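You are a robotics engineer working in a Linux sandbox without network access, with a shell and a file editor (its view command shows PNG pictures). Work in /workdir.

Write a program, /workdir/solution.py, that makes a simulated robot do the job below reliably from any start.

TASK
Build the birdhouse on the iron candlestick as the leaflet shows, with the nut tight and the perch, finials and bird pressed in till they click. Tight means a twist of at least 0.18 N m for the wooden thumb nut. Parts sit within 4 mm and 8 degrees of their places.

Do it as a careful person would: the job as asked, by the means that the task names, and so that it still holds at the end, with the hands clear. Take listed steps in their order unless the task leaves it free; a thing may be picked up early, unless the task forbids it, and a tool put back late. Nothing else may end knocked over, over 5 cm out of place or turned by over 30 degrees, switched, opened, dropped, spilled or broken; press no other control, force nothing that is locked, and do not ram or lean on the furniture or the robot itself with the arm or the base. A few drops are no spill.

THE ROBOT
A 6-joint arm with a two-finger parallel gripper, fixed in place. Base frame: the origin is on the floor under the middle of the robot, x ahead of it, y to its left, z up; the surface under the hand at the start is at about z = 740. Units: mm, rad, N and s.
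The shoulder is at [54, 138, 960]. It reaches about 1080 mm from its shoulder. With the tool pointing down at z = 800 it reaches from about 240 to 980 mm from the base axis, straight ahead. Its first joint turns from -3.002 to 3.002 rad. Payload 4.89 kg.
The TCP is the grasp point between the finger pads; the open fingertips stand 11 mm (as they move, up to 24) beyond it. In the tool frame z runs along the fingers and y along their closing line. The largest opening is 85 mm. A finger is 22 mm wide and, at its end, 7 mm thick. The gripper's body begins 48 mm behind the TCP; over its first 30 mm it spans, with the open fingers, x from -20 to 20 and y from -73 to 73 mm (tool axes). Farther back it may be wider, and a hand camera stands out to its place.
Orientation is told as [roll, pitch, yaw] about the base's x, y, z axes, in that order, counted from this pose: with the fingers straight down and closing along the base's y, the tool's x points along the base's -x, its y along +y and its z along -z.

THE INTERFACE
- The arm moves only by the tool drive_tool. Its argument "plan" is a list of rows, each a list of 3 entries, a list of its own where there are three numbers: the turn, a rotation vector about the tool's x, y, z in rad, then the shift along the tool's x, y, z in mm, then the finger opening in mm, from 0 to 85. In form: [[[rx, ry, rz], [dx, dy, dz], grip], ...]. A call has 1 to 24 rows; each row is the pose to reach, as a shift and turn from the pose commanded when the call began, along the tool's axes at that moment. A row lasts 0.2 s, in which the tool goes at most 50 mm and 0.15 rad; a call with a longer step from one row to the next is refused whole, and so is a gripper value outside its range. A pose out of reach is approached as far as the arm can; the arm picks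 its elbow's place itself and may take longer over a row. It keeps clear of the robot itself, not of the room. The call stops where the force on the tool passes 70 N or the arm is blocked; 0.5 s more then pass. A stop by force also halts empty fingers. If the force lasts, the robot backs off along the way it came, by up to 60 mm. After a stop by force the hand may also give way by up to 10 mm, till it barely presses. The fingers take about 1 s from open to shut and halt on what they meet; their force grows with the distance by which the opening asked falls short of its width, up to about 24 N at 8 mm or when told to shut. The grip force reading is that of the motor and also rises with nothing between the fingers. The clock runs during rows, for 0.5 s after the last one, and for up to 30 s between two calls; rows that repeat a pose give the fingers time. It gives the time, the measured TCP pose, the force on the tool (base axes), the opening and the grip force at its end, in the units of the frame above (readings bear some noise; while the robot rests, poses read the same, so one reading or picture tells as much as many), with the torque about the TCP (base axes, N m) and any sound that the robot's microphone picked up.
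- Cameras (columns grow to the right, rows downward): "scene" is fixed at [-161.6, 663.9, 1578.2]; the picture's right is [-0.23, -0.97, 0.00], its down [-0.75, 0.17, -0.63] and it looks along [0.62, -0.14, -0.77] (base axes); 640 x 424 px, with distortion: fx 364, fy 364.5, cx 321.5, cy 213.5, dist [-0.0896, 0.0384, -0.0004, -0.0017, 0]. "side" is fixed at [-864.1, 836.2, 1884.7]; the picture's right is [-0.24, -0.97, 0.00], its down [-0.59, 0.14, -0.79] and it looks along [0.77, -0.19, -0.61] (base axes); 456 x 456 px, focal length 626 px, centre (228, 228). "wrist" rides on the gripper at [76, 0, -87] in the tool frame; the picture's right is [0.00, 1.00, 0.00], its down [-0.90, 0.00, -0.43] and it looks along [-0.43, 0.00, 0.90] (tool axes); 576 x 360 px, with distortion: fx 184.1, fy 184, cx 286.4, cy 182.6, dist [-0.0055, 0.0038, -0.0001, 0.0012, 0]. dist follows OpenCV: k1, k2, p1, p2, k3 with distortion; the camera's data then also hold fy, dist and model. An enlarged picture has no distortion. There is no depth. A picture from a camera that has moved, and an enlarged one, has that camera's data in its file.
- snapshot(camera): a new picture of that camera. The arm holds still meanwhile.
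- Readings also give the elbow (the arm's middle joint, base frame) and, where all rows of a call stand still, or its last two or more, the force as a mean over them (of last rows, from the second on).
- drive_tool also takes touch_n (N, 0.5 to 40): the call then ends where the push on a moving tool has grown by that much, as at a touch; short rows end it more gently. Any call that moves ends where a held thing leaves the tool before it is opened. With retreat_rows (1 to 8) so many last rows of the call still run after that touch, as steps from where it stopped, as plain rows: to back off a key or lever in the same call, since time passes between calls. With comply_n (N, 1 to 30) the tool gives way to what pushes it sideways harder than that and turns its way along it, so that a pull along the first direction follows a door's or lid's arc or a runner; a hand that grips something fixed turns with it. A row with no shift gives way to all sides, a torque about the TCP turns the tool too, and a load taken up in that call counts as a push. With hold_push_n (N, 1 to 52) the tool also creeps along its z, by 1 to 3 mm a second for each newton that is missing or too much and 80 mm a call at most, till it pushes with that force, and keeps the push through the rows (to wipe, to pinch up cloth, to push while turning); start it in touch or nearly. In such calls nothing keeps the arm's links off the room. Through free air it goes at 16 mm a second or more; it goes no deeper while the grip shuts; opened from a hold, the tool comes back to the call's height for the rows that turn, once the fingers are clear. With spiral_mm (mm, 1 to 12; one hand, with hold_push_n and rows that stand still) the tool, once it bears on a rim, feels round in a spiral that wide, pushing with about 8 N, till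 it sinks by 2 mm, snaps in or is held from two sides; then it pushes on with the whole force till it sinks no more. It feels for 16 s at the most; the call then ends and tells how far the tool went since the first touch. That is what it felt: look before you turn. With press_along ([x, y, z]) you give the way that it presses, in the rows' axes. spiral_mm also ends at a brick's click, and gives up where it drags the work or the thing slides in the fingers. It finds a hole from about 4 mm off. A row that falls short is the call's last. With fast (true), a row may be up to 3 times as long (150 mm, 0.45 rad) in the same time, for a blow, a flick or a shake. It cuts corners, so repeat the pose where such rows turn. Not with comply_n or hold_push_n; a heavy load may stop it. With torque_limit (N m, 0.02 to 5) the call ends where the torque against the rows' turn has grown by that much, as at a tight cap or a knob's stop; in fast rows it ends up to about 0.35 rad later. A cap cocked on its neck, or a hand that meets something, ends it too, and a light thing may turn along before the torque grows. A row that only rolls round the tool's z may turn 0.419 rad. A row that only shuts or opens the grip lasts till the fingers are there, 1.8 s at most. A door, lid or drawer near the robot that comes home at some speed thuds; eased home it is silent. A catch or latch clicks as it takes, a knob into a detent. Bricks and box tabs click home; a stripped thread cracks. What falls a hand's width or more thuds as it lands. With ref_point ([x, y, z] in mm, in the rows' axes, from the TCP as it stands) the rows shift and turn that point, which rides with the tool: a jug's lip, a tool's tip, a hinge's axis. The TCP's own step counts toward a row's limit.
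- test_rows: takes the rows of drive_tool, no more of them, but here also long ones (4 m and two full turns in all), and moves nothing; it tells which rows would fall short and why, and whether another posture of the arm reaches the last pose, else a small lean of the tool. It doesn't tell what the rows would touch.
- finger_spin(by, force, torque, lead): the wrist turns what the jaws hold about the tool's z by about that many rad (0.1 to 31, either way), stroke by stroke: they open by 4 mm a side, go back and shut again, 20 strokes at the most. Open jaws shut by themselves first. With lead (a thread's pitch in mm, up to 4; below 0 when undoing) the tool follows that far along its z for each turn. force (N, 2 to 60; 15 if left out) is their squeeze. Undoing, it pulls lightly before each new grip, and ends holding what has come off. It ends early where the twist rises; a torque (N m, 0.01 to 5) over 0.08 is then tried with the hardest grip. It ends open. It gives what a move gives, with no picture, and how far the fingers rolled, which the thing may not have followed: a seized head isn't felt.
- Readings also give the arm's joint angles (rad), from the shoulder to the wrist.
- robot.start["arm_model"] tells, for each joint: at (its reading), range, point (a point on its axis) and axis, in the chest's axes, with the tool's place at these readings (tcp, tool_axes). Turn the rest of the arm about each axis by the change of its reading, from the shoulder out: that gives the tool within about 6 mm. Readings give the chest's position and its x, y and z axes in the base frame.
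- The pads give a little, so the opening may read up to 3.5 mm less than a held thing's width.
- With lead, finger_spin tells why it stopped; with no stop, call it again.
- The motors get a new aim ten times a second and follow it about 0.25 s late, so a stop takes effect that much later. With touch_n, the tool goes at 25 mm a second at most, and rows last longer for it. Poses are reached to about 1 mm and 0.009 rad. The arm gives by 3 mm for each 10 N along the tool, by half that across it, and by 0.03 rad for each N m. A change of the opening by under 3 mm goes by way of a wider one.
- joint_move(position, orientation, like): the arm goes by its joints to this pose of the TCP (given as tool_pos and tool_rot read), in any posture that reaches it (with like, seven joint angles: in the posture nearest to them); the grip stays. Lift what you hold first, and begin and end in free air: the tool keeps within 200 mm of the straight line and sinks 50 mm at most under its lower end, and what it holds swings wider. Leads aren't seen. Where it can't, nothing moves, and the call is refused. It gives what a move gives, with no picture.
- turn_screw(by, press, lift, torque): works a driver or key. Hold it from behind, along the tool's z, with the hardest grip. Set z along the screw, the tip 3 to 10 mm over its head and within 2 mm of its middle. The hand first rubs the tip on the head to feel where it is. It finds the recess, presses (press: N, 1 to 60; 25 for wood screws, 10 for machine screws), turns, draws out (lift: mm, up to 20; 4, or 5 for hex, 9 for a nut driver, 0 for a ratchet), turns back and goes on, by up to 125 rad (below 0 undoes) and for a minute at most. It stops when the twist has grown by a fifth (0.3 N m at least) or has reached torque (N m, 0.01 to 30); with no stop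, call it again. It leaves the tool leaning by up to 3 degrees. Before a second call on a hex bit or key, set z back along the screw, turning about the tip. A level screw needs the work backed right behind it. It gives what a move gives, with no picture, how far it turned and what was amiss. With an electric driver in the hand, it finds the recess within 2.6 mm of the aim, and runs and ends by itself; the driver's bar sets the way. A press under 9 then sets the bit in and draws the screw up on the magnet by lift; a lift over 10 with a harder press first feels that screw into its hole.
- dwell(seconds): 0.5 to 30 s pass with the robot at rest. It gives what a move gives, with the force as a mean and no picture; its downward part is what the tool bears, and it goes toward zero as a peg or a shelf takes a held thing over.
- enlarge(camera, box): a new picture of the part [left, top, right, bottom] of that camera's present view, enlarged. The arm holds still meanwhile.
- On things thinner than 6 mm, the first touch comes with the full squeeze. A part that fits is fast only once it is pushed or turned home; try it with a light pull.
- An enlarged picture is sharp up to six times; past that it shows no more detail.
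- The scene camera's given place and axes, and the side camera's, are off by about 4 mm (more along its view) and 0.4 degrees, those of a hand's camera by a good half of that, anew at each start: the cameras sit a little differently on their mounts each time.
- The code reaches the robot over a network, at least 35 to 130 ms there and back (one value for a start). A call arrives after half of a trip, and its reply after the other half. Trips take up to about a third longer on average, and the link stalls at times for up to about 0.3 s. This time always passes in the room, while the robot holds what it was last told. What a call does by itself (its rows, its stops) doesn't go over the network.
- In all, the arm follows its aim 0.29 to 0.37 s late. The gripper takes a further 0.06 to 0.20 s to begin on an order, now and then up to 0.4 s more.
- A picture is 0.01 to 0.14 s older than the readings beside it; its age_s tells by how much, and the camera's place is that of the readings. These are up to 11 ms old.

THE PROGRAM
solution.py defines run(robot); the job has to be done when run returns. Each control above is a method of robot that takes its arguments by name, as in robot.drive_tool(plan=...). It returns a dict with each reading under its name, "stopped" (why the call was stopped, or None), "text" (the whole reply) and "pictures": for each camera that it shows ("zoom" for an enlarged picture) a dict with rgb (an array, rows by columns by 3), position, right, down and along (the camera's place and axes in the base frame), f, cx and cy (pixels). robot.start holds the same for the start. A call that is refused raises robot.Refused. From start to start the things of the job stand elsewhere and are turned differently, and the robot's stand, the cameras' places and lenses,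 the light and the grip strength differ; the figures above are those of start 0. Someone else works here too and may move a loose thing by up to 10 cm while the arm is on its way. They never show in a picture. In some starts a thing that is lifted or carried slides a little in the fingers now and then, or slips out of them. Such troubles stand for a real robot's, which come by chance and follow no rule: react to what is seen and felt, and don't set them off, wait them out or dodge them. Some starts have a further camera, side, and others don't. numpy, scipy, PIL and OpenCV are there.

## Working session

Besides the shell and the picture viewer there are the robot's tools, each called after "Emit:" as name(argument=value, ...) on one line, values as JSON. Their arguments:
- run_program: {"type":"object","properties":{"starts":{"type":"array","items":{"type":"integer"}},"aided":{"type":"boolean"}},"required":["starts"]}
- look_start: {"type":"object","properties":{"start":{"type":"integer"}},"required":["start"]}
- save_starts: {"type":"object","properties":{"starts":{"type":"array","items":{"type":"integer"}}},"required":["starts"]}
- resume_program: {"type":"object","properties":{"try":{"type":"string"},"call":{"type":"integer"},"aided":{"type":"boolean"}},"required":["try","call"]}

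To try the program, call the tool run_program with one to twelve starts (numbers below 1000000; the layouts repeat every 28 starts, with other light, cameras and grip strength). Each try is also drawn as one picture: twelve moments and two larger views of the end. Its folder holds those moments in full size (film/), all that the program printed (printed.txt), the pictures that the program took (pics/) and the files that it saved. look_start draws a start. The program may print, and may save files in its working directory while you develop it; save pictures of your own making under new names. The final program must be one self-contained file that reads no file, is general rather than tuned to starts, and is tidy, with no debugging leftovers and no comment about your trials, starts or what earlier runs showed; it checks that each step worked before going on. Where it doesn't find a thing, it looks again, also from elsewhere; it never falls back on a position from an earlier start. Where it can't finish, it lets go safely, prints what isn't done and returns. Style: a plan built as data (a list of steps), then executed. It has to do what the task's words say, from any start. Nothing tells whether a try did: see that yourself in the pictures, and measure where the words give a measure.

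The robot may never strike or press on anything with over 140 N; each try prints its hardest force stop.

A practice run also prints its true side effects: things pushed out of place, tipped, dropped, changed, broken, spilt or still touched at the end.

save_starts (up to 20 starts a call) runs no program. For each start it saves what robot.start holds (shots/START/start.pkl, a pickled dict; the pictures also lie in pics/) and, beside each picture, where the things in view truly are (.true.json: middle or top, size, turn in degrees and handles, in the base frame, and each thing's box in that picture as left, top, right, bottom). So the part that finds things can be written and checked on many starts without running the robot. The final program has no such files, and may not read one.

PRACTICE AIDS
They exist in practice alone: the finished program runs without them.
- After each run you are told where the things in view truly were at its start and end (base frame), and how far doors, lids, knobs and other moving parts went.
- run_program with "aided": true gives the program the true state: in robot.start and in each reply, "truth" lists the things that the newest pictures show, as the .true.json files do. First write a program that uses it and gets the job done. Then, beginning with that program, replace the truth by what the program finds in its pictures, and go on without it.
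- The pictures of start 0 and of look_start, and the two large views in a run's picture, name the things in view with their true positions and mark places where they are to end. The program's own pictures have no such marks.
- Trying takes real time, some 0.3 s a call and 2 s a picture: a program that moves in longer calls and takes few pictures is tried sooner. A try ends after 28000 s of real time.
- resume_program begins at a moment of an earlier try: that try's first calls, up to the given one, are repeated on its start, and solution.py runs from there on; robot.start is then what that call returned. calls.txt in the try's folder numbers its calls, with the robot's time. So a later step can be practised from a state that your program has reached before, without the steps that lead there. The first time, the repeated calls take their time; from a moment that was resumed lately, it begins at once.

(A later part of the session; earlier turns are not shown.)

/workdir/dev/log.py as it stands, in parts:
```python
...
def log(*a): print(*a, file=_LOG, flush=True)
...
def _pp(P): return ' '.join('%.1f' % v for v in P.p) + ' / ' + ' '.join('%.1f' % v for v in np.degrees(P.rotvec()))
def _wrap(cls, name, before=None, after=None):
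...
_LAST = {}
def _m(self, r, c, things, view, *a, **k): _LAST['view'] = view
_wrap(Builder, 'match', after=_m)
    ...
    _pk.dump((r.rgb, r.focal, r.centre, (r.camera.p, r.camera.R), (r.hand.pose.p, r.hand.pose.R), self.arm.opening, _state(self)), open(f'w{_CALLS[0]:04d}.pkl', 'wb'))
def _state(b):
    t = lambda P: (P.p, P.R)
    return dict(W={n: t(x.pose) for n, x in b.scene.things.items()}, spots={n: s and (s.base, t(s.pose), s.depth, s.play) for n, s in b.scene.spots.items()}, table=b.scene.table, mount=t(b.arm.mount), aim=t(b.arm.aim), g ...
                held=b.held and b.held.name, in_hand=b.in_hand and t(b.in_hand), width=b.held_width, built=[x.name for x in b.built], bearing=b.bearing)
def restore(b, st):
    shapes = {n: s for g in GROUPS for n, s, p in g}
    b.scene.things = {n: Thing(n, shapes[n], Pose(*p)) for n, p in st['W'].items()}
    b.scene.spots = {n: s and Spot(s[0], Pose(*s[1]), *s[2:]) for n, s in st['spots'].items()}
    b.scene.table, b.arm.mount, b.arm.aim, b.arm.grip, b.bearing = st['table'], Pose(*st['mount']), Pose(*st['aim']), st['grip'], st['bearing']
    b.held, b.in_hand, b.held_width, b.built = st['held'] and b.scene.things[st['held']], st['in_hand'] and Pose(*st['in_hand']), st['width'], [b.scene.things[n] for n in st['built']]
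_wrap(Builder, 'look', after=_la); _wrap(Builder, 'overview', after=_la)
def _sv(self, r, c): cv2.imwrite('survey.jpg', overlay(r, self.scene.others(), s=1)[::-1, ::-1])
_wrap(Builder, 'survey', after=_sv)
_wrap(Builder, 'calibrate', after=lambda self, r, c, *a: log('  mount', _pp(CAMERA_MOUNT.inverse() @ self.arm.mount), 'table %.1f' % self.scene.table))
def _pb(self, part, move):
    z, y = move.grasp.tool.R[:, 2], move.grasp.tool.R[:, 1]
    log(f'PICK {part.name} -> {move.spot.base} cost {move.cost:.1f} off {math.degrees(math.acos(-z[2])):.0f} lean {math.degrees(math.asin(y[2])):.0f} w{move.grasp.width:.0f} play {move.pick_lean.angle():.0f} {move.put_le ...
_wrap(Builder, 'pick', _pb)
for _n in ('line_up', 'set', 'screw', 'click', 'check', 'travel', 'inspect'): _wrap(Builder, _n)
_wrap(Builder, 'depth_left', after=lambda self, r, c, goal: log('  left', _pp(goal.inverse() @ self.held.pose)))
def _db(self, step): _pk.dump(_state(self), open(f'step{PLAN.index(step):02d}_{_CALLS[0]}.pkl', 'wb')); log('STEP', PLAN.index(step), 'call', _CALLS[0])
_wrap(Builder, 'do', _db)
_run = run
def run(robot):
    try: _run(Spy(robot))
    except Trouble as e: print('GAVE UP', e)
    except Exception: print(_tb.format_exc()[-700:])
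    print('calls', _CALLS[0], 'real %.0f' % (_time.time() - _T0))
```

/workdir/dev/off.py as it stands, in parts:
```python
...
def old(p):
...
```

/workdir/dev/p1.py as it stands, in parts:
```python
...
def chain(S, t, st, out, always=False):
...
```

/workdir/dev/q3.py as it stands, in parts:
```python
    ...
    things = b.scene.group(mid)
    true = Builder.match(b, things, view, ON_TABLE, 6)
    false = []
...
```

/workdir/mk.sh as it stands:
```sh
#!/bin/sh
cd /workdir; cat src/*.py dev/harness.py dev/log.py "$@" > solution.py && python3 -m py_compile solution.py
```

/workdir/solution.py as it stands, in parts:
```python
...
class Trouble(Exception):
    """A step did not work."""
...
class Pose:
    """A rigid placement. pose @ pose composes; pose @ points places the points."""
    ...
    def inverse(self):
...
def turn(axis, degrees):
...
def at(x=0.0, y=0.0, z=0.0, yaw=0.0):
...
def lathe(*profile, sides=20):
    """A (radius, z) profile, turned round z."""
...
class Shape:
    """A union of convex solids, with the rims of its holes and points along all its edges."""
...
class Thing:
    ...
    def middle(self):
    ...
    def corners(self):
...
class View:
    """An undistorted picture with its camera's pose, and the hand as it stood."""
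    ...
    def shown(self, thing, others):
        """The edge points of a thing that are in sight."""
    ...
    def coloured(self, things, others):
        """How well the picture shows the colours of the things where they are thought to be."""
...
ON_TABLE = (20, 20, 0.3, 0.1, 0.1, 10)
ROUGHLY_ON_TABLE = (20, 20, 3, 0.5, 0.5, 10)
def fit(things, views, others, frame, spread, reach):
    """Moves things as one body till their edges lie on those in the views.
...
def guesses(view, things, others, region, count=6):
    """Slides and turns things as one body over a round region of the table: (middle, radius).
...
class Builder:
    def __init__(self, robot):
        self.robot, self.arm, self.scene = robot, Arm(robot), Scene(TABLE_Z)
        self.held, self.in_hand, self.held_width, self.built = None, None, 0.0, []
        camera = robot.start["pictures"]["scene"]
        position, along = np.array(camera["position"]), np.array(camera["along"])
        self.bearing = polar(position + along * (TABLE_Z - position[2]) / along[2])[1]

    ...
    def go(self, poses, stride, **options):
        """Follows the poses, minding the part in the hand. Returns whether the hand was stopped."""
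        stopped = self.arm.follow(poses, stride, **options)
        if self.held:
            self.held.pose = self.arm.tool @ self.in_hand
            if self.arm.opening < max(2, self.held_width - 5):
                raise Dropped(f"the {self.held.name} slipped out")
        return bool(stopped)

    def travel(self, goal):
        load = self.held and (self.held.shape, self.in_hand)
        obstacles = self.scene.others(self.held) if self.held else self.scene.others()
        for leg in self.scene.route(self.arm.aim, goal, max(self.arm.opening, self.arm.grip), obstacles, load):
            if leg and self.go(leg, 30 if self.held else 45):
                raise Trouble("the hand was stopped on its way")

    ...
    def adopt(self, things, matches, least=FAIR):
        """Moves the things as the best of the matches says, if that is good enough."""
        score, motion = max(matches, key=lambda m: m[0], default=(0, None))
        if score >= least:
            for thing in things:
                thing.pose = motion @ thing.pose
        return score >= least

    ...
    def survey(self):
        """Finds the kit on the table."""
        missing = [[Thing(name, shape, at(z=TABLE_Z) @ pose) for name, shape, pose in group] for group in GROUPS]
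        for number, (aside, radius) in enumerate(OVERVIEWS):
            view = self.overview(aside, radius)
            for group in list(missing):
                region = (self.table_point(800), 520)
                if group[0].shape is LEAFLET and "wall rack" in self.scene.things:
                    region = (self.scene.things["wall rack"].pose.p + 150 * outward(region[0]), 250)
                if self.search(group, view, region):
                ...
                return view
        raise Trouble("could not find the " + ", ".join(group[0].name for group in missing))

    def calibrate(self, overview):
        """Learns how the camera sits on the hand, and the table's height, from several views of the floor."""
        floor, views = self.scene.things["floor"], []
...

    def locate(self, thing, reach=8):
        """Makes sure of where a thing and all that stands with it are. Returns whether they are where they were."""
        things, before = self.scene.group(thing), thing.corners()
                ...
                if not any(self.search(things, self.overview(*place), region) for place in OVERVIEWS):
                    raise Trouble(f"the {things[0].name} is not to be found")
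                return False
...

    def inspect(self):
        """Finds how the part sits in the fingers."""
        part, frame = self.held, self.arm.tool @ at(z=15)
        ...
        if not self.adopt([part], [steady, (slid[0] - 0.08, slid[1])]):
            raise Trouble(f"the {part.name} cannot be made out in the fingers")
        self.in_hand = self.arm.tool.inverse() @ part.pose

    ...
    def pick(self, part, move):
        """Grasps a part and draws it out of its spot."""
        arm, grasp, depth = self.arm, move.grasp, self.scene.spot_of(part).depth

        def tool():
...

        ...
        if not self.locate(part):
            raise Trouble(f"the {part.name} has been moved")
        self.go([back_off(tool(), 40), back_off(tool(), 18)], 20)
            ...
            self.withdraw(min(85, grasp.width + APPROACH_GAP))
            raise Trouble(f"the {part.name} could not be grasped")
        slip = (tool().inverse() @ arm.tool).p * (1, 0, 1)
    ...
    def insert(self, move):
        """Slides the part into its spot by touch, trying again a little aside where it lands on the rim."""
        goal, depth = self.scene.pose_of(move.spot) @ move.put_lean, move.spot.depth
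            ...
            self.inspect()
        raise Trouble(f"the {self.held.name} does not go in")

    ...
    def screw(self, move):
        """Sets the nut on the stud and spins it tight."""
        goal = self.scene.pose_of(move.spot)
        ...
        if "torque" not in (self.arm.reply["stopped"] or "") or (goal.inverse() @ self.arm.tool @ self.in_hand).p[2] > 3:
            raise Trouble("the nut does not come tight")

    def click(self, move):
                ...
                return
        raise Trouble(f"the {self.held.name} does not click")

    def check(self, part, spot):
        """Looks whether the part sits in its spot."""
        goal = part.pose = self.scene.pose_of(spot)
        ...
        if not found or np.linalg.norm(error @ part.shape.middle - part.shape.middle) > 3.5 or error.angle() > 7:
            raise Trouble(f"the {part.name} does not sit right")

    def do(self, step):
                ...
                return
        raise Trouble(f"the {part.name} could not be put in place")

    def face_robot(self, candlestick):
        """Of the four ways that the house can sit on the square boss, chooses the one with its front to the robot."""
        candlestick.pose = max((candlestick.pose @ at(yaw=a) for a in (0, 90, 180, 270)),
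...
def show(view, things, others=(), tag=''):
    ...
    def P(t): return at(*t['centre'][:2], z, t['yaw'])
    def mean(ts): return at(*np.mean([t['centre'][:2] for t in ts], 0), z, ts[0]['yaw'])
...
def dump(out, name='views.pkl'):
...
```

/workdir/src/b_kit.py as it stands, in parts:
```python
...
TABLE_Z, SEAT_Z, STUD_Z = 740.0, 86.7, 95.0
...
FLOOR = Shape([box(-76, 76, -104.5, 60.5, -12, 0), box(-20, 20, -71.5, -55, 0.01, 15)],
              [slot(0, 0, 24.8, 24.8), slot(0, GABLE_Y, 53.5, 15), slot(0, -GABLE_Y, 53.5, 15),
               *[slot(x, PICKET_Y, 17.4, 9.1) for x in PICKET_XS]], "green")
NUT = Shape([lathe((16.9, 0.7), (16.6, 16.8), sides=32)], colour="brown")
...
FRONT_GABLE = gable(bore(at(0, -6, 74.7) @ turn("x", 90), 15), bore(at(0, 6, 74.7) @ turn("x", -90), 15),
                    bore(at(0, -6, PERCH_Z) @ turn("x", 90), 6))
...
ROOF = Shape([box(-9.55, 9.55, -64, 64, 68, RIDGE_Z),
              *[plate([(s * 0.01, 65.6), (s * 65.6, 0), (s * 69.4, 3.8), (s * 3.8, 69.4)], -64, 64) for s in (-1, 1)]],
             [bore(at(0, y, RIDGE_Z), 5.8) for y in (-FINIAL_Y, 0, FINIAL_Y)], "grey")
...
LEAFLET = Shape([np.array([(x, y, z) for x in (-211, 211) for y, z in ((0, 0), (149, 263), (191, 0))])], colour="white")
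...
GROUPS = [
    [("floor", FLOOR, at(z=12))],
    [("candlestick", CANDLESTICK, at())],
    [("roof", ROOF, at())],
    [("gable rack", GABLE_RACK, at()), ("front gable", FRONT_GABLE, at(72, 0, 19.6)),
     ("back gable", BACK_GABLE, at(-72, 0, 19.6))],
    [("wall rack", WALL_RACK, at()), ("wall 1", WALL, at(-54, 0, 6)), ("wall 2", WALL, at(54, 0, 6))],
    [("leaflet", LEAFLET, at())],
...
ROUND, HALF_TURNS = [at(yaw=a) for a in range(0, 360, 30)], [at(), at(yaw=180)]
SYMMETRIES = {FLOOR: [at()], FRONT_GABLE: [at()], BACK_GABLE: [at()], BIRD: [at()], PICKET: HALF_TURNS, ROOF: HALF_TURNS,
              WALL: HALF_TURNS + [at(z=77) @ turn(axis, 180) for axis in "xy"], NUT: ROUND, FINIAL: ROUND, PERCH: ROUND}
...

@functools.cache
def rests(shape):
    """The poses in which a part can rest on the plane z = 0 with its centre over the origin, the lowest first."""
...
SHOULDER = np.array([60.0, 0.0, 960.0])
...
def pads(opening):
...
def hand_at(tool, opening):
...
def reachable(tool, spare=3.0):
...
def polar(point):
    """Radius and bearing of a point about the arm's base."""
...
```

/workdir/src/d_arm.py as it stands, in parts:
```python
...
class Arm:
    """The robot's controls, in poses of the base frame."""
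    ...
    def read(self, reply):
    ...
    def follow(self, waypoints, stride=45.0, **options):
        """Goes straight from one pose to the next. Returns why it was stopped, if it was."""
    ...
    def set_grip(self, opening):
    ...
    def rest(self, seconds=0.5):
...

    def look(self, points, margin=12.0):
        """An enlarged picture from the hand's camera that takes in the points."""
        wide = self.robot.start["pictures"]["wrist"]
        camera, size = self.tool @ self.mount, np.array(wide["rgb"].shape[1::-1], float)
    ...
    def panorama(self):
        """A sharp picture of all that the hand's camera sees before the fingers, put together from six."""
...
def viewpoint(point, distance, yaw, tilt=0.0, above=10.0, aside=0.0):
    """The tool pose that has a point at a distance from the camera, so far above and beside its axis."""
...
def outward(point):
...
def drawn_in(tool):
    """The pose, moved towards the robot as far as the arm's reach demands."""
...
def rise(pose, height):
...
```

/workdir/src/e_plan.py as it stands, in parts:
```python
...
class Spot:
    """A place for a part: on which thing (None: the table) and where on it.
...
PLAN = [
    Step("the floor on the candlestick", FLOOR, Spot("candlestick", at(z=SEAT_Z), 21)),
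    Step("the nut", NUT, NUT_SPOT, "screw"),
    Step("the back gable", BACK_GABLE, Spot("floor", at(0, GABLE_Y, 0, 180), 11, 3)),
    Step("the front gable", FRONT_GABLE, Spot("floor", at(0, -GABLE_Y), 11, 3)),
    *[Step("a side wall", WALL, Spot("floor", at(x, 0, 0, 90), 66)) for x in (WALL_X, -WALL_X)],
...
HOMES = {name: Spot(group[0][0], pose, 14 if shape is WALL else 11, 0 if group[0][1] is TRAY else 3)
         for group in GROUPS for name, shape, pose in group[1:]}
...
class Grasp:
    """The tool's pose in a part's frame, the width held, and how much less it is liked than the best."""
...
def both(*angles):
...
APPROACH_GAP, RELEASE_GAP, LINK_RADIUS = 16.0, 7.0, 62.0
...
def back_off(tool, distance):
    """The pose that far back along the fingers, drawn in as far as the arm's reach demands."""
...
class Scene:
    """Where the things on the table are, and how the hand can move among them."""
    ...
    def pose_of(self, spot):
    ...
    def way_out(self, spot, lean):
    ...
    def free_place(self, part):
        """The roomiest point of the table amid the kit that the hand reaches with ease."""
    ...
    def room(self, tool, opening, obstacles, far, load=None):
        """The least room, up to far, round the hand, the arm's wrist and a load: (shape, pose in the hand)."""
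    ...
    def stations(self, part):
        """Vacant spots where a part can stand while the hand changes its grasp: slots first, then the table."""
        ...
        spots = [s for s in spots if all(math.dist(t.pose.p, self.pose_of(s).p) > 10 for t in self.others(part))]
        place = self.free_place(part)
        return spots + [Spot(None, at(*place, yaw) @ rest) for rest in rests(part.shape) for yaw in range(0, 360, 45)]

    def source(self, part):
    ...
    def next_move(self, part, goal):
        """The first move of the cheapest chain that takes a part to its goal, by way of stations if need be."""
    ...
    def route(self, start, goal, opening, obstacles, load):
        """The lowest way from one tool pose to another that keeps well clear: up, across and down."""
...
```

```bash
cd /workdir && python3 - <<'EOF'
def sub(path, old, new, count=1):
    s = open(path).read()
    assert old in s, (path, old[:60])
    open(path, 'w').write(s.replace(old, new, count))
e = 'src/e_plan.py'
sub(e, '''        place = self.free_place(part)
        return spots + [Spot(None, at(*place, yaw) @ rest) for rest in rests(part.shape) for yaw in range(0, 360, 45)]
''', '''        if len(kinds) > 1 or part.name not in HOMES:
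            place = self.free_place(part)
            spots += [Spot(None, at(*place, yaw) @ rest) for rest in rests(part.shape) for yaw in range(0, 360, 45)]
        return spots
''')
EOF
cat > src/f_build.py <<'EOF'
# ---------------------------------------------------------------- building

SURE, FAIR = 0.52, 0.38
OVERVIEWS = ((0, 750), (0, 600), (18, 700), (-18, 700), (10, 880), (-10, 880))
SCANS = ((0, -10, 0), (50, -20, 0), (-50, -20, 0), (0, -10, 45), (0, -10, -45), (0, 15, 0))
NUDGES = ((0, 0), (0, 0), (1.3, 0), (-1.3, 0), (0, 1.3), (0, -1.3), (2.6, 0), (-2.6, 0), (0, 2.6), (0, -2.6))
ATTEMPTS = 16


class Builder:
    def __init__(self, robot):
        self.robot, self.arm, self.scene = robot, Arm(robot), Scene(TABLE_Z)
        self.held, self.grasp, self.held_width, self.lost, self.built = None, None, 0.0, None, {}
        camera = robot.start["pictures"]["scene"]
        position, along = np.array(camera["position"]), np.array(camera["along"])
        self.bearing = polar(position + along * (TABLE_Z - position[2]) / along[2])[1]

    # -- going about

    def load(self):
        return self.held and (self.held.shape, self.grasp.tool.inverse())

    def go(self, poses, stride, **options):
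        """Follows the poses, minding the part in the hand. Returns whether the hand was stopped."""
        stopped = self.arm.follow(poses, stride, **options)
        if self.held:
            self.held.pose = self.arm.tool @ self.grasp.tool.inverse()
            if self.arm.opening < max(2, self.held_width - 7) or "left the tool" in (stopped or ""):
                self.held, self.lost = None, self.held
                raise Trouble(f"the {self.lost.name} slipped out")
        return bool(stopped)

    def obstacles(self):
        return self.scene.others(self.held, self.lost)

    def is_clear(self, tool, room):
        return reachable(tool) and self.scene.room(tool, self.arm.grip, self.obstacles(), room, self.load()) >= room

    def travel(self, goal):
        opening = max(self.arm.opening, self.arm.grip)
        for leg in self.scene.route(self.arm.aim, goal, opening, self.obstacles(), self.load()):
            if leg and self.go(leg, 30 if self.held else 45):
                raise Trouble("the hand was stopped on its way")

    # -- finding things

    def look(self, things, margin=12.0):
        self.arm.rest()
        if self.held:
            self.held.pose = self.arm.tool @ self.grasp.tool.inverse()
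        return self.arm.look(np.concatenate([t.corners() for t in things]), margin)

    def table_point(self, radius, aside=0.0):
        return at(*SHOULDER[:2], self.scene.table, self.bearing + aside) @ (X * radius)

    def overview(self, aside, radius):
        self.travel(viewpoint(self.table_point(radius, aside), 660, self.bearing + aside, -20, 15))
        self.arm.rest()
        return self.arm.panorama()

    def scans(self, middle, radius):
        """Views of a round patch of the table, each from elsewhere."""
        patch = Thing("patch", Shape([lathe((radius, 0), (radius, 30))]), at(*middle[:2], self.scene.table))
        for yaw, tilt, aside in SCANS:
            pose = drawn_in(viewpoint(patch.pose.p, 200 + radius, polar(middle)[1] + yaw, tilt, 20, aside))
            for pose in (p for p in (pose, *rise(pose, pose.p[2] + 150)) if self.is_clear(p, 30)):
                self.travel(pose)
                yield self.look([patch], 0)
                break

    def match(self, things, views, spread, reach, start=Pose(), frame=None):
        """Fits things to views from a first guess at their motion. Returns how well they fit, and the motion."""
        def moved(motion):
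            return [Thing(t.name, t.shape, motion @ t.pose) for t in things]

        others = self.scene.others(self.lost, *things)
        motion, quality = fit(moved(start), views, others, start @ (frame or things[0].pose), spread, reach)
        if things != [self.held]:
            quality *= math.sqrt(np.mean([view.coloured(moved(motion @ start), others) for view in views]))
        return quality, motion @ start

    def adopt(self, things, matches, least=FAIR):
        """Moves the things as the best of the matches says, if that is good enough."""
        score, motion = max(matches, key=lambda m: m[0], default=(0, None))
        if score >= least:
            for thing in things:
                thing.pose = motion @ thing.pose
        return score >= least

    def search(self, things, view, region, spread=ON_TABLE, least=FAIR):
        """Looks for things in a round region of the table."""
        trials = guesses(view, things, self.scene.others(self.lost, *things), region)
        return self.adopt(things, [self.match(things, [view], spread, 5, m) for m in [Pose(), *trials]], least)

    def survey(self):
        """Finds the kit on the table."""
        missing = [[Thing(name, shape, at(z=TABLE_Z) @ pose) for name, shape, pose in group] for group in GROUPS]
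        for aside, radius in OVERVIEWS:
            view = self.overview(aside, radius)
            for group in list(missing):
                region = (self.table_point(800), 520)
                if group[0].shape is LEAFLET and "wall rack" in self.scene.things:
                    region = (self.scene.things["wall rack"].pose.p + 150 * outward(region[0]), 250)
                if self.search(group, view, region, ROUGHLY_ON_TABLE):
                    self.scene.things.update({t.name: t for t in group})
                    missing.remove(group)
            if not missing:
                self.scene.area = np.array([t.middle()[:2] for t in self.scene.others() if t.shape is not LEAFLET])
                return view
        raise Trouble("could not find the " + ", ".join(group[0].name for group in missing))

    def calibrate(self, overview):
        """Learns how the camera sits on the hand, and the table's height, from several views of the floor."""
        floor, views = self.scene.things["floor"], []
        for yaw, tilt, aside in (-70, 0, -20), (0, -28, 0), (0, 0, 25), (70, 0, 20):
            self.travel(viewpoint(floor.middle(), 270, polar(floor.pose.p)[1] + yaw, tilt, 10, aside))
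            views.append(self.look([floor], 20))
        fingers = Thing("hand", Shape(pads(self.arm.opening)), self.arm.tool)
        correction, floor.pose = calibrate(floor, views, self.arm.look(fingers.corners(), 8), fingers)
        self.arm.mount, overview.camera = self.arm.mount @ correction, overview.camera @ correction
        self.scene.table = (floor.pose @ (-12 * Z))[2]
        for group in GROUPS[1:]:
            things = [self.scene.things[name] for name, _, _ in group]
            level = at(*things[0].pose.p[:2], self.scene.table, things[0].pose.yaw())
            for thing, (_, _, pose) in zip(things, group):
                thing.pose = level @ pose
            self.adopt(things, [self.match(things, [overview], ON_TABLE, 7)])

    def locate(self, thing, reach=8):
        """Makes sure of where a thing and all that stands with it are. Returns whether they are where they were."""
        things, before = self.scene.group(thing), thing.pose
        frame = Pose(things[0].middle())
        view, region = self.look(things, 20), (frame.p, things[0].shape.radius + 120)
        if not (self.adopt(things, [self.match(things, [view], ON_TABLE, reach, frame=frame)], SURE)
                or self.search(things, view, region)):
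            if not any(self.search(things, view, region) for view in self.scans(*region)):
                raise Trouble(f"the {things[0].name} is not to be found")
            return False
        return misplacement(thing, before)[0] < 12

    def inspect(self):
        """Finds how the part sits in the fingers."""
        part, view = self.held, self.look([self.held], 15)
        frame, loose = self.arm.tool @ at(z=15), (4, 1, 4, 6 if self.grasp.shallow else 1.5, 8, 3)
        matches = [self.match([part], [view], (0.4, 0.4, 0.3, 1, 1, 1), 1.5, frame=frame)]
        slides = [Pose()]
        if matches[0][0] < SURE + 0.1:
            slides += [frame @ turn("y", a) @ frame.inverse() @ at(z=-z) for a in both(0, 12, 24) for z in (0, 8)][1:]
            slides += [frame @ turn("x", a) @ frame.inverse() for a in both(5, 10, 16) if self.grasp.shallow]
        matches += [(score - 0.08, motion) for score, motion in
                    (self.match([part], [view], loose, 5, slide, frame) for slide in slides)]
        if not self.adopt([part], matches):
            raise Trouble(f"the {part.name} cannot be made out in the fingers")
        self.grasp = replace(self.grasp, tool=part.pose.inverse() @ self.arm.tool)

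    def shown_from(self, tool, things):
        """How much of the things' edges the camera would see past the hand and its load."""
        view = self.arm.preview(tool)
        others = [*self.obstacles(), Thing("load", self.held.shape, tool @ self.grasp.tool.inverse())]
        return sum(t.shape.weight[view.shown(t, others)].sum() for t in things)

    def lookout(self, things, tool):
        """A clear pose above a tool pose, or near it, from which the things show."""
        poses = [drawn_in(tool.moved(Z * up)) for up in (45, 90)]
        poses += [drawn_in(tool.moved(at(yaw=a) @ (aside, 0, up))) for aside, up in ((100, 45), (160, 90))
                  for a in range(0, 360, 45)]
        best = (0, tool)
        for pose in (p for p in poses if self.is_clear(p, 15)):
            best = max(best, (self.shown_from(pose, things) if things else math.inf, pose), key=lambda b: b[0])
            if best[0] > 150:
                break
        return best[1]

    # -- handling parts

    def pick(self, part, move):
        """Grasps a part and draws it out of its spot."""
        arm, grasp, stance = self.arm, move.grasp, move.stance
        opening = arm.grip = min(85, grasp.width + APPROACH_GAP)

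        def tool():
            return part.pose @ stance.lean @ stance.same @ grasp.tool

        self.travel(back_off(tool(), 65))
        planned = tool()
        if not self.locate(part) or (planned.inverse() @ tool()).angle() > 8:
            raise Trouble(f"the {part.name} has been moved")
        self.go([back_off(tool(), 40), back_off(tool(), 18)], 20)
        planned, blocked = tool(), self.go([tool()], 5, touch_n=6)
        if not blocked:
            seen = self.adopt([part], [self.match([part], [self.look([part])], (1.5, 1.5, 0.3, 2, 1, 1.5), 3)])
            blocked = not seen or math.dist(tool().p, planned.p) > 5
        for _ in range(3):
            if not blocked and math.dist(tool().p, arm.tool.p) > 1:
                self.go([tool()], 5)
        if not blocked:
            arm.set_grip(0)
        if blocked or not -4.5 < arm.opening - grasp.width < 2.5:
            self.withdraw(opening)
            raise Trouble(f"the {part.name} could not be grasped")
        source, offset = self.scene.source(part), (tool().inverse() @ arm.tool).p * (1, 0, 1)
        self.held, self.held_width = part, arm.opening
        self.grasp = replace(grasp, tool=stance.same @ grasp.tool @ Pose(offset))
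        self.scene.spots.pop(part.name, None)
        out = arm.aim.moved(self.scene.way_out(source, stance.lean) * (source.depth + 4))
        self.go([out, drawn_in(out.moved(Z * 8))], 6)

    def withdraw(self, opening, distance=60):
        self.held = None
        self.arm.set_grip(opening)
        self.go([back_off(self.arm.aim, d) for d in (20, distance)], 15)

    def line_up(self, spots):
        """Carries the part to just before the first of the spots that suits the grasp as it is.

        Returns that spot and the part's pose in it.
        """
        scene, part = self.scene, self.held

        def choose():
            for spot in itertools.chain(spots, scene.stations(part)):
                stance = scene.stance(part, spot, self.grasp, RELEASE_GAP, 0.3)
                if stance.lean:
                    goal = scene.pose_of(spot) @ stance.lean @ stance.same
                    out = scene.way_out(spot, stance.lean)
                    return spot, goal, out, drawn_in((goal @ self.grasp.tool).moved(out * (spot.depth + 14)))
            raise Trouble(f"the {part.name} sits askew in the fingers")

        spot, goal, out, hover = choose()
        for _ in range(5):
            base, was = scene.things.get(spot.base), hover
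            things = scene.group(base) if base else []
            self.travel(self.lookout(things, hover))
            self.inspect()
            if not base or self.locate(base, 6):
                spot, goal, out, hover = choose()
                if math.dist(hover.p, was.p) < 30:
                    self.travel(hover)
                    self.inspect()
                    if base and self.shown_from(hover, things) > 100:
                        self.refine(base)
                    was = hover
                    spot, goal, out, hover = choose()
                    if math.dist(hover.p, was.p) < 8:
                        return spot, goal, out
            spot, goal, out, hover = choose()
        raise Trouble(f"the {part.name} could not be lined up")

    def refine(self, base):
        """Corrects the pose of what a part is about to go into; a gable or the roof has some play of its own."""
        things = self.scene.group(base)
        view = self.look(things)
        self.adopt(things, [self.match(things, [view], (2, 2, 0.3, 0.1, 0.1, 1), 3)], SURE)
        if base.shape in (FRONT_GABLE, ROOF):
            self.adopt([base], [self.match([base], [self.look([base])], (1, 1, 0.3, 1.5, 0.5, 1), 2)], SURE)

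    def insert(self, spot, goal, out, enough=2.0):
        """Slides the part into its spot by touch, trying again a little aside where it lands on the rim."""
        for nudge in NUDGES:
            def tool(height):
                return (goal @ at(*nudge) @ self.grasp.tool).moved(out * height)

            self.go([tool(spot.depth + 3)], 8)
            self.go([tool(-2)], 2 if spot.depth < 30 else 4, touch_n=6)
            left = (self.held.pose.p - goal.p) @ out
            if left < enough:
                return
            self.go([self.arm.aim.moved(out * (spot.depth + 4 - left))], 6)
            self.inspect()
        raise Trouble(f"the {self.held.name} does not go in")

    def set(self, spot, goal, out):
        self.insert(spot, goal, out)

    def screw(self, spot, goal, out):
        """Sets the nut on the stud and spins it tight."""
        tool = (goal @ self.grasp.tool).moved(out * spot.depth)
        self.go([tool.moved(out * 4)], 8)
        self.go([tool.moved(-out * 4)], 2, touch_n=4)
        nut, self.held = self.held, None
        for _ in range(5):
            self.arm.spin(by=31, force=15, torque=0.25, lead=1.25)
            if self.arm.reply["stopped"]:
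                break
        nut.pose = self.arm.tool @ self.grasp.tool.inverse()
        if "torque" not in (self.arm.reply["stopped"] or "") or (nut.pose.p - goal.p) @ out > 3:
            self.lost = nut
            self.withdraw(self.arm.opening)
            raise Trouble("the nut does not come tight")

    def click(self, spot, goal, out):
        """Sets a peg in its hole and presses, harder and harder, till it clicks."""
        self.arm.heard = ""
        self.insert(spot, goal, out, spot.depth - 4)
        for _ in range(12):
            if "snap" in self.arm.heard or "click" in self.arm.heard:
                return
            if self.arm.force @ out > (35 if out[2] > 0.5 else 9):
                break
            self.go([self.arm.aim.moved(-out * 2)], 1)
        raise Trouble(f"the {self.held.name} does not click")

    def check(self, part, spot):
        """Looks whether the part sits in its spot."""
        goal = part.pose = self.scene.pose_of(spot)
        self.scene.spots[part.name] = spot
        spread = (2, 2, 1, 0.1, 0.1, 0.1) if part.shape is NUT else (2, 2, 1, 2, 2, 2)
        seen = self.adopt([part], [self.match([part], [self.look([part])], spread, 3)])
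        shift, angle = misplacement(part, goal)
        return seen and shift < 3.5 and angle < 7

    def do(self, step):
        scene = self.scene
        if step.shape is FLOOR:
            self.face_robot(scene.things[step.spot.base])
        part = min((t for t in scene.others(*self.built.values()) if t.shape is step.shape),
                   key=lambda t: polar(t.pose.p)[0])
        spots, last = [step.spot], None
        for _ in range(ATTEMPTS):
            if self.lost:
                raise Trouble(f"the {part.name} is lost")
            try:
                if not self.held:
                    move = scene.next_move(part, step.spot)
                    self.pick(part, move)
                    spots = [move.spot, step.spot]
                spot, goal, out = self.line_up(spots)
                getattr(self, step.finish if spot is step.spot else "set")(spot, goal, out)
                self.withdraw(min(85, max(self.arm.grip, self.grasp.width + RELEASE_GAP)))
                if not self.check(part, spot) and (spot is not step.spot or step.finish == "set"):
                    self.lost = part
                    raise Trouble(f"the {part.name} does not sit right")
                if spot is step.spot:
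                    self.built[step] = part
                    return
            except Trouble as trouble:
                last, spots = trouble, []
        raise last or Trouble(f"the {part.name} could not be put in place")

    def face_robot(self, candlestick):
        """Of the four ways that the house can sit on the square boss, chooses the one with its front to the robot."""
        candlestick.pose = max((candlestick.pose @ at(yaw=a) for a in (0, 90, 180, 270)),
                               key=lambda pose: pose.R[:, 1] @ outward(pose.p))


def run(robot):
    builder = Builder(robot)
    builder.calibrate(builder.survey())
    for step in PLAN:
        builder.do(step)
    builder.go(rise(builder.arm.aim, builder.arm.aim.p[2] + 80), 30)
EOF
python3 - <<'EOF'
def sub(path, old, new, count=1):
    s = open(path).read()
    assert old in s, (path, old[:60])
    open(path, 'w').write(s.replace(old, new, count))
d = '/workdir/src/d_arm.py'
sub(d, '''    def look(self, points, margin=12.0):''', '''    def spin(self, **how):
        self.read(self.robot.finger_spin(**how))
        self.aim, self.grip = self.tool, self.opening

    def preview(self, tool):
        """A view that tells what the hand's camera would take in from a pose."""
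        wide = self.robot.start["pictures"]["wrist"]
        return View(wide["rgb"], wide["f"], (wide["cx"], wide["cy"]), tool @ self.mount, hand_at(tool, self.opening))

    def look(self, points, margin=12.0):''')
sub('/workdir/src/b_kit.py', '''@functools.cache
def rests(shape):''', '''def misplacement(thing, goal):
    """How far a thing's middle is from where it would be in the goal pose, and by how much it is turned."""
    errors = [(goal @ same).inverse() @ thing.pose for same in SYMMETRIES.get(thing.shape, [Pose()])]
    error = min(errors, key=Pose.angle)
    angle = math.degrees(math.acos(min(1, error.R[2, 2]))) if SYMMETRIES.get(thing.shape) is ROUND else error.angle()
    return math.dist(error @ thing.shape.middle, thing.shape.middle), angle


@functools.cache
def rests(shape):''')
l = '/workdir/dev/log.py'
sub(l, "def _m(self, r, c, things, view, *a, **k): _LAST['view'] = view", "def _m(self, r, c, things, views, *a, **k): _LAST['view'] = views[-1]")
s = open(l).read()
a, b = s.index('def _state(b):'), s.index("_wrap(Builder, 'look', after=_la)")
s = s[:a] + '''def _state(b):
    t = lambda P: (P.p, P.R)
    return dict(W={n: t(x.pose) for n, x in b.scene.things.items()}, spots={n: s and (s.base, t(s.pose), s.depth, s.play) for n, s in b.scene.spots.items()}, table=b.scene.table, mount=t(b.arm.mount), aim=t(b.arm.aim), grip=b.arm.grip,
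                held=b.held and b.held.name, lost=b.lost and b.lost.name, grasp=b.grasp and (t(b.grasp.tool), b.grasp.width, b.grasp.cost, b.grasp.shallow), width=b.held_width, built={PLAN.index(s): x.name for s, x in b.built.items()}, bearing=b.bearing, area=b.scene.area)
def restore(b, st):
    shapes = {n: s for g in GROUPS for n, s, p in g}
    b.scene.things = {n: Thing(n, shapes[n], Pose(*p)) for n, p in st['W'].items()}
    b.scene.spots = {n: Spot(s[0], Pose(*s[1]), *s[2:]) for n, s in st['spots'].items() if s}
    b.scene.table, b.arm.mount, b.arm.aim, b.arm.grip, b.bearing, b.scene.area = st['table'], Pose(*st['mount']), Pose(*st['aim']), st['grip'], st['bearing'], st['area']
    T = b.scene.things
    b.held, b.lost, b.grasp, b.held_width, b.built = T.get(st['held']), T.get(st['lost']), st['grasp'] and Grasp(Pose(*st['grasp'][0]), *st['grasp'][1:]), st['width'], {PLAN[i]: T[n] for i, n in st['built'].items()}
''' + s[b:]
a, b = s.index("def _pb(self, part, move):"), s.index("def _db(self, step)")
s = s[:a] + '''def _pb(self, part, move):
    z, y = (part.pose @ move.stance.same @ move.grasp.tool).R[:, 2], (part.pose @ move.stance.same @ move.grasp.tool).R[:, 1]
    log(f'PICK {part.name} -> {move.spot.base} cost {move.cost:.1f} off {math.degrees(math.acos(-z[2])):.0f} lean {math.degrees(math.asin(y[2])):.0f} w{move.grasp.width:.0f} play {move.stance.lean.angle():.0f} real {_time.time() - _T0:.0f}')
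_wrap(Builder, 'pick', _pb)
for _n in ('screw', 'travel', 'inspect'): _wrap(Builder, _n)
_wrap(Builder, 'line_up', after=lambda self, r, c, *a: log('  lined up for', r[0].base))
_wrap(Builder, 'check', after=lambda self, r, c, part, spot: log('  check', r, '%.1f %.1f' % misplacement(part, self.scene.pose_of(spot))))
for _n in ('insert', 'click'): _wrap(Builder, _n, after=lambda self, r, c, spot, goal, *a: log('  left', _pp(goal.inverse() @ self.held.pose)))
_go = Builder.go
def _g(self, *a, **k):
    try: return _go(self, *a, **k)
    except Trouble as e:
        _pk.dump(_state(self), open(f'drop_{_CALLS[0]}.pkl', 'wb')); raise
Builder.go = _g
''' + s[b:]
open(l, 'w').write(s)
EOF
./mk.sh && sed -i 's/Builder.match(b, things, view,/Builder.match(b, things, [view],/g' dev/q3.py && python3 -m pyflakes solution.py 2>&1 | head
```

```text
python3.13: No module named pyflakes
```

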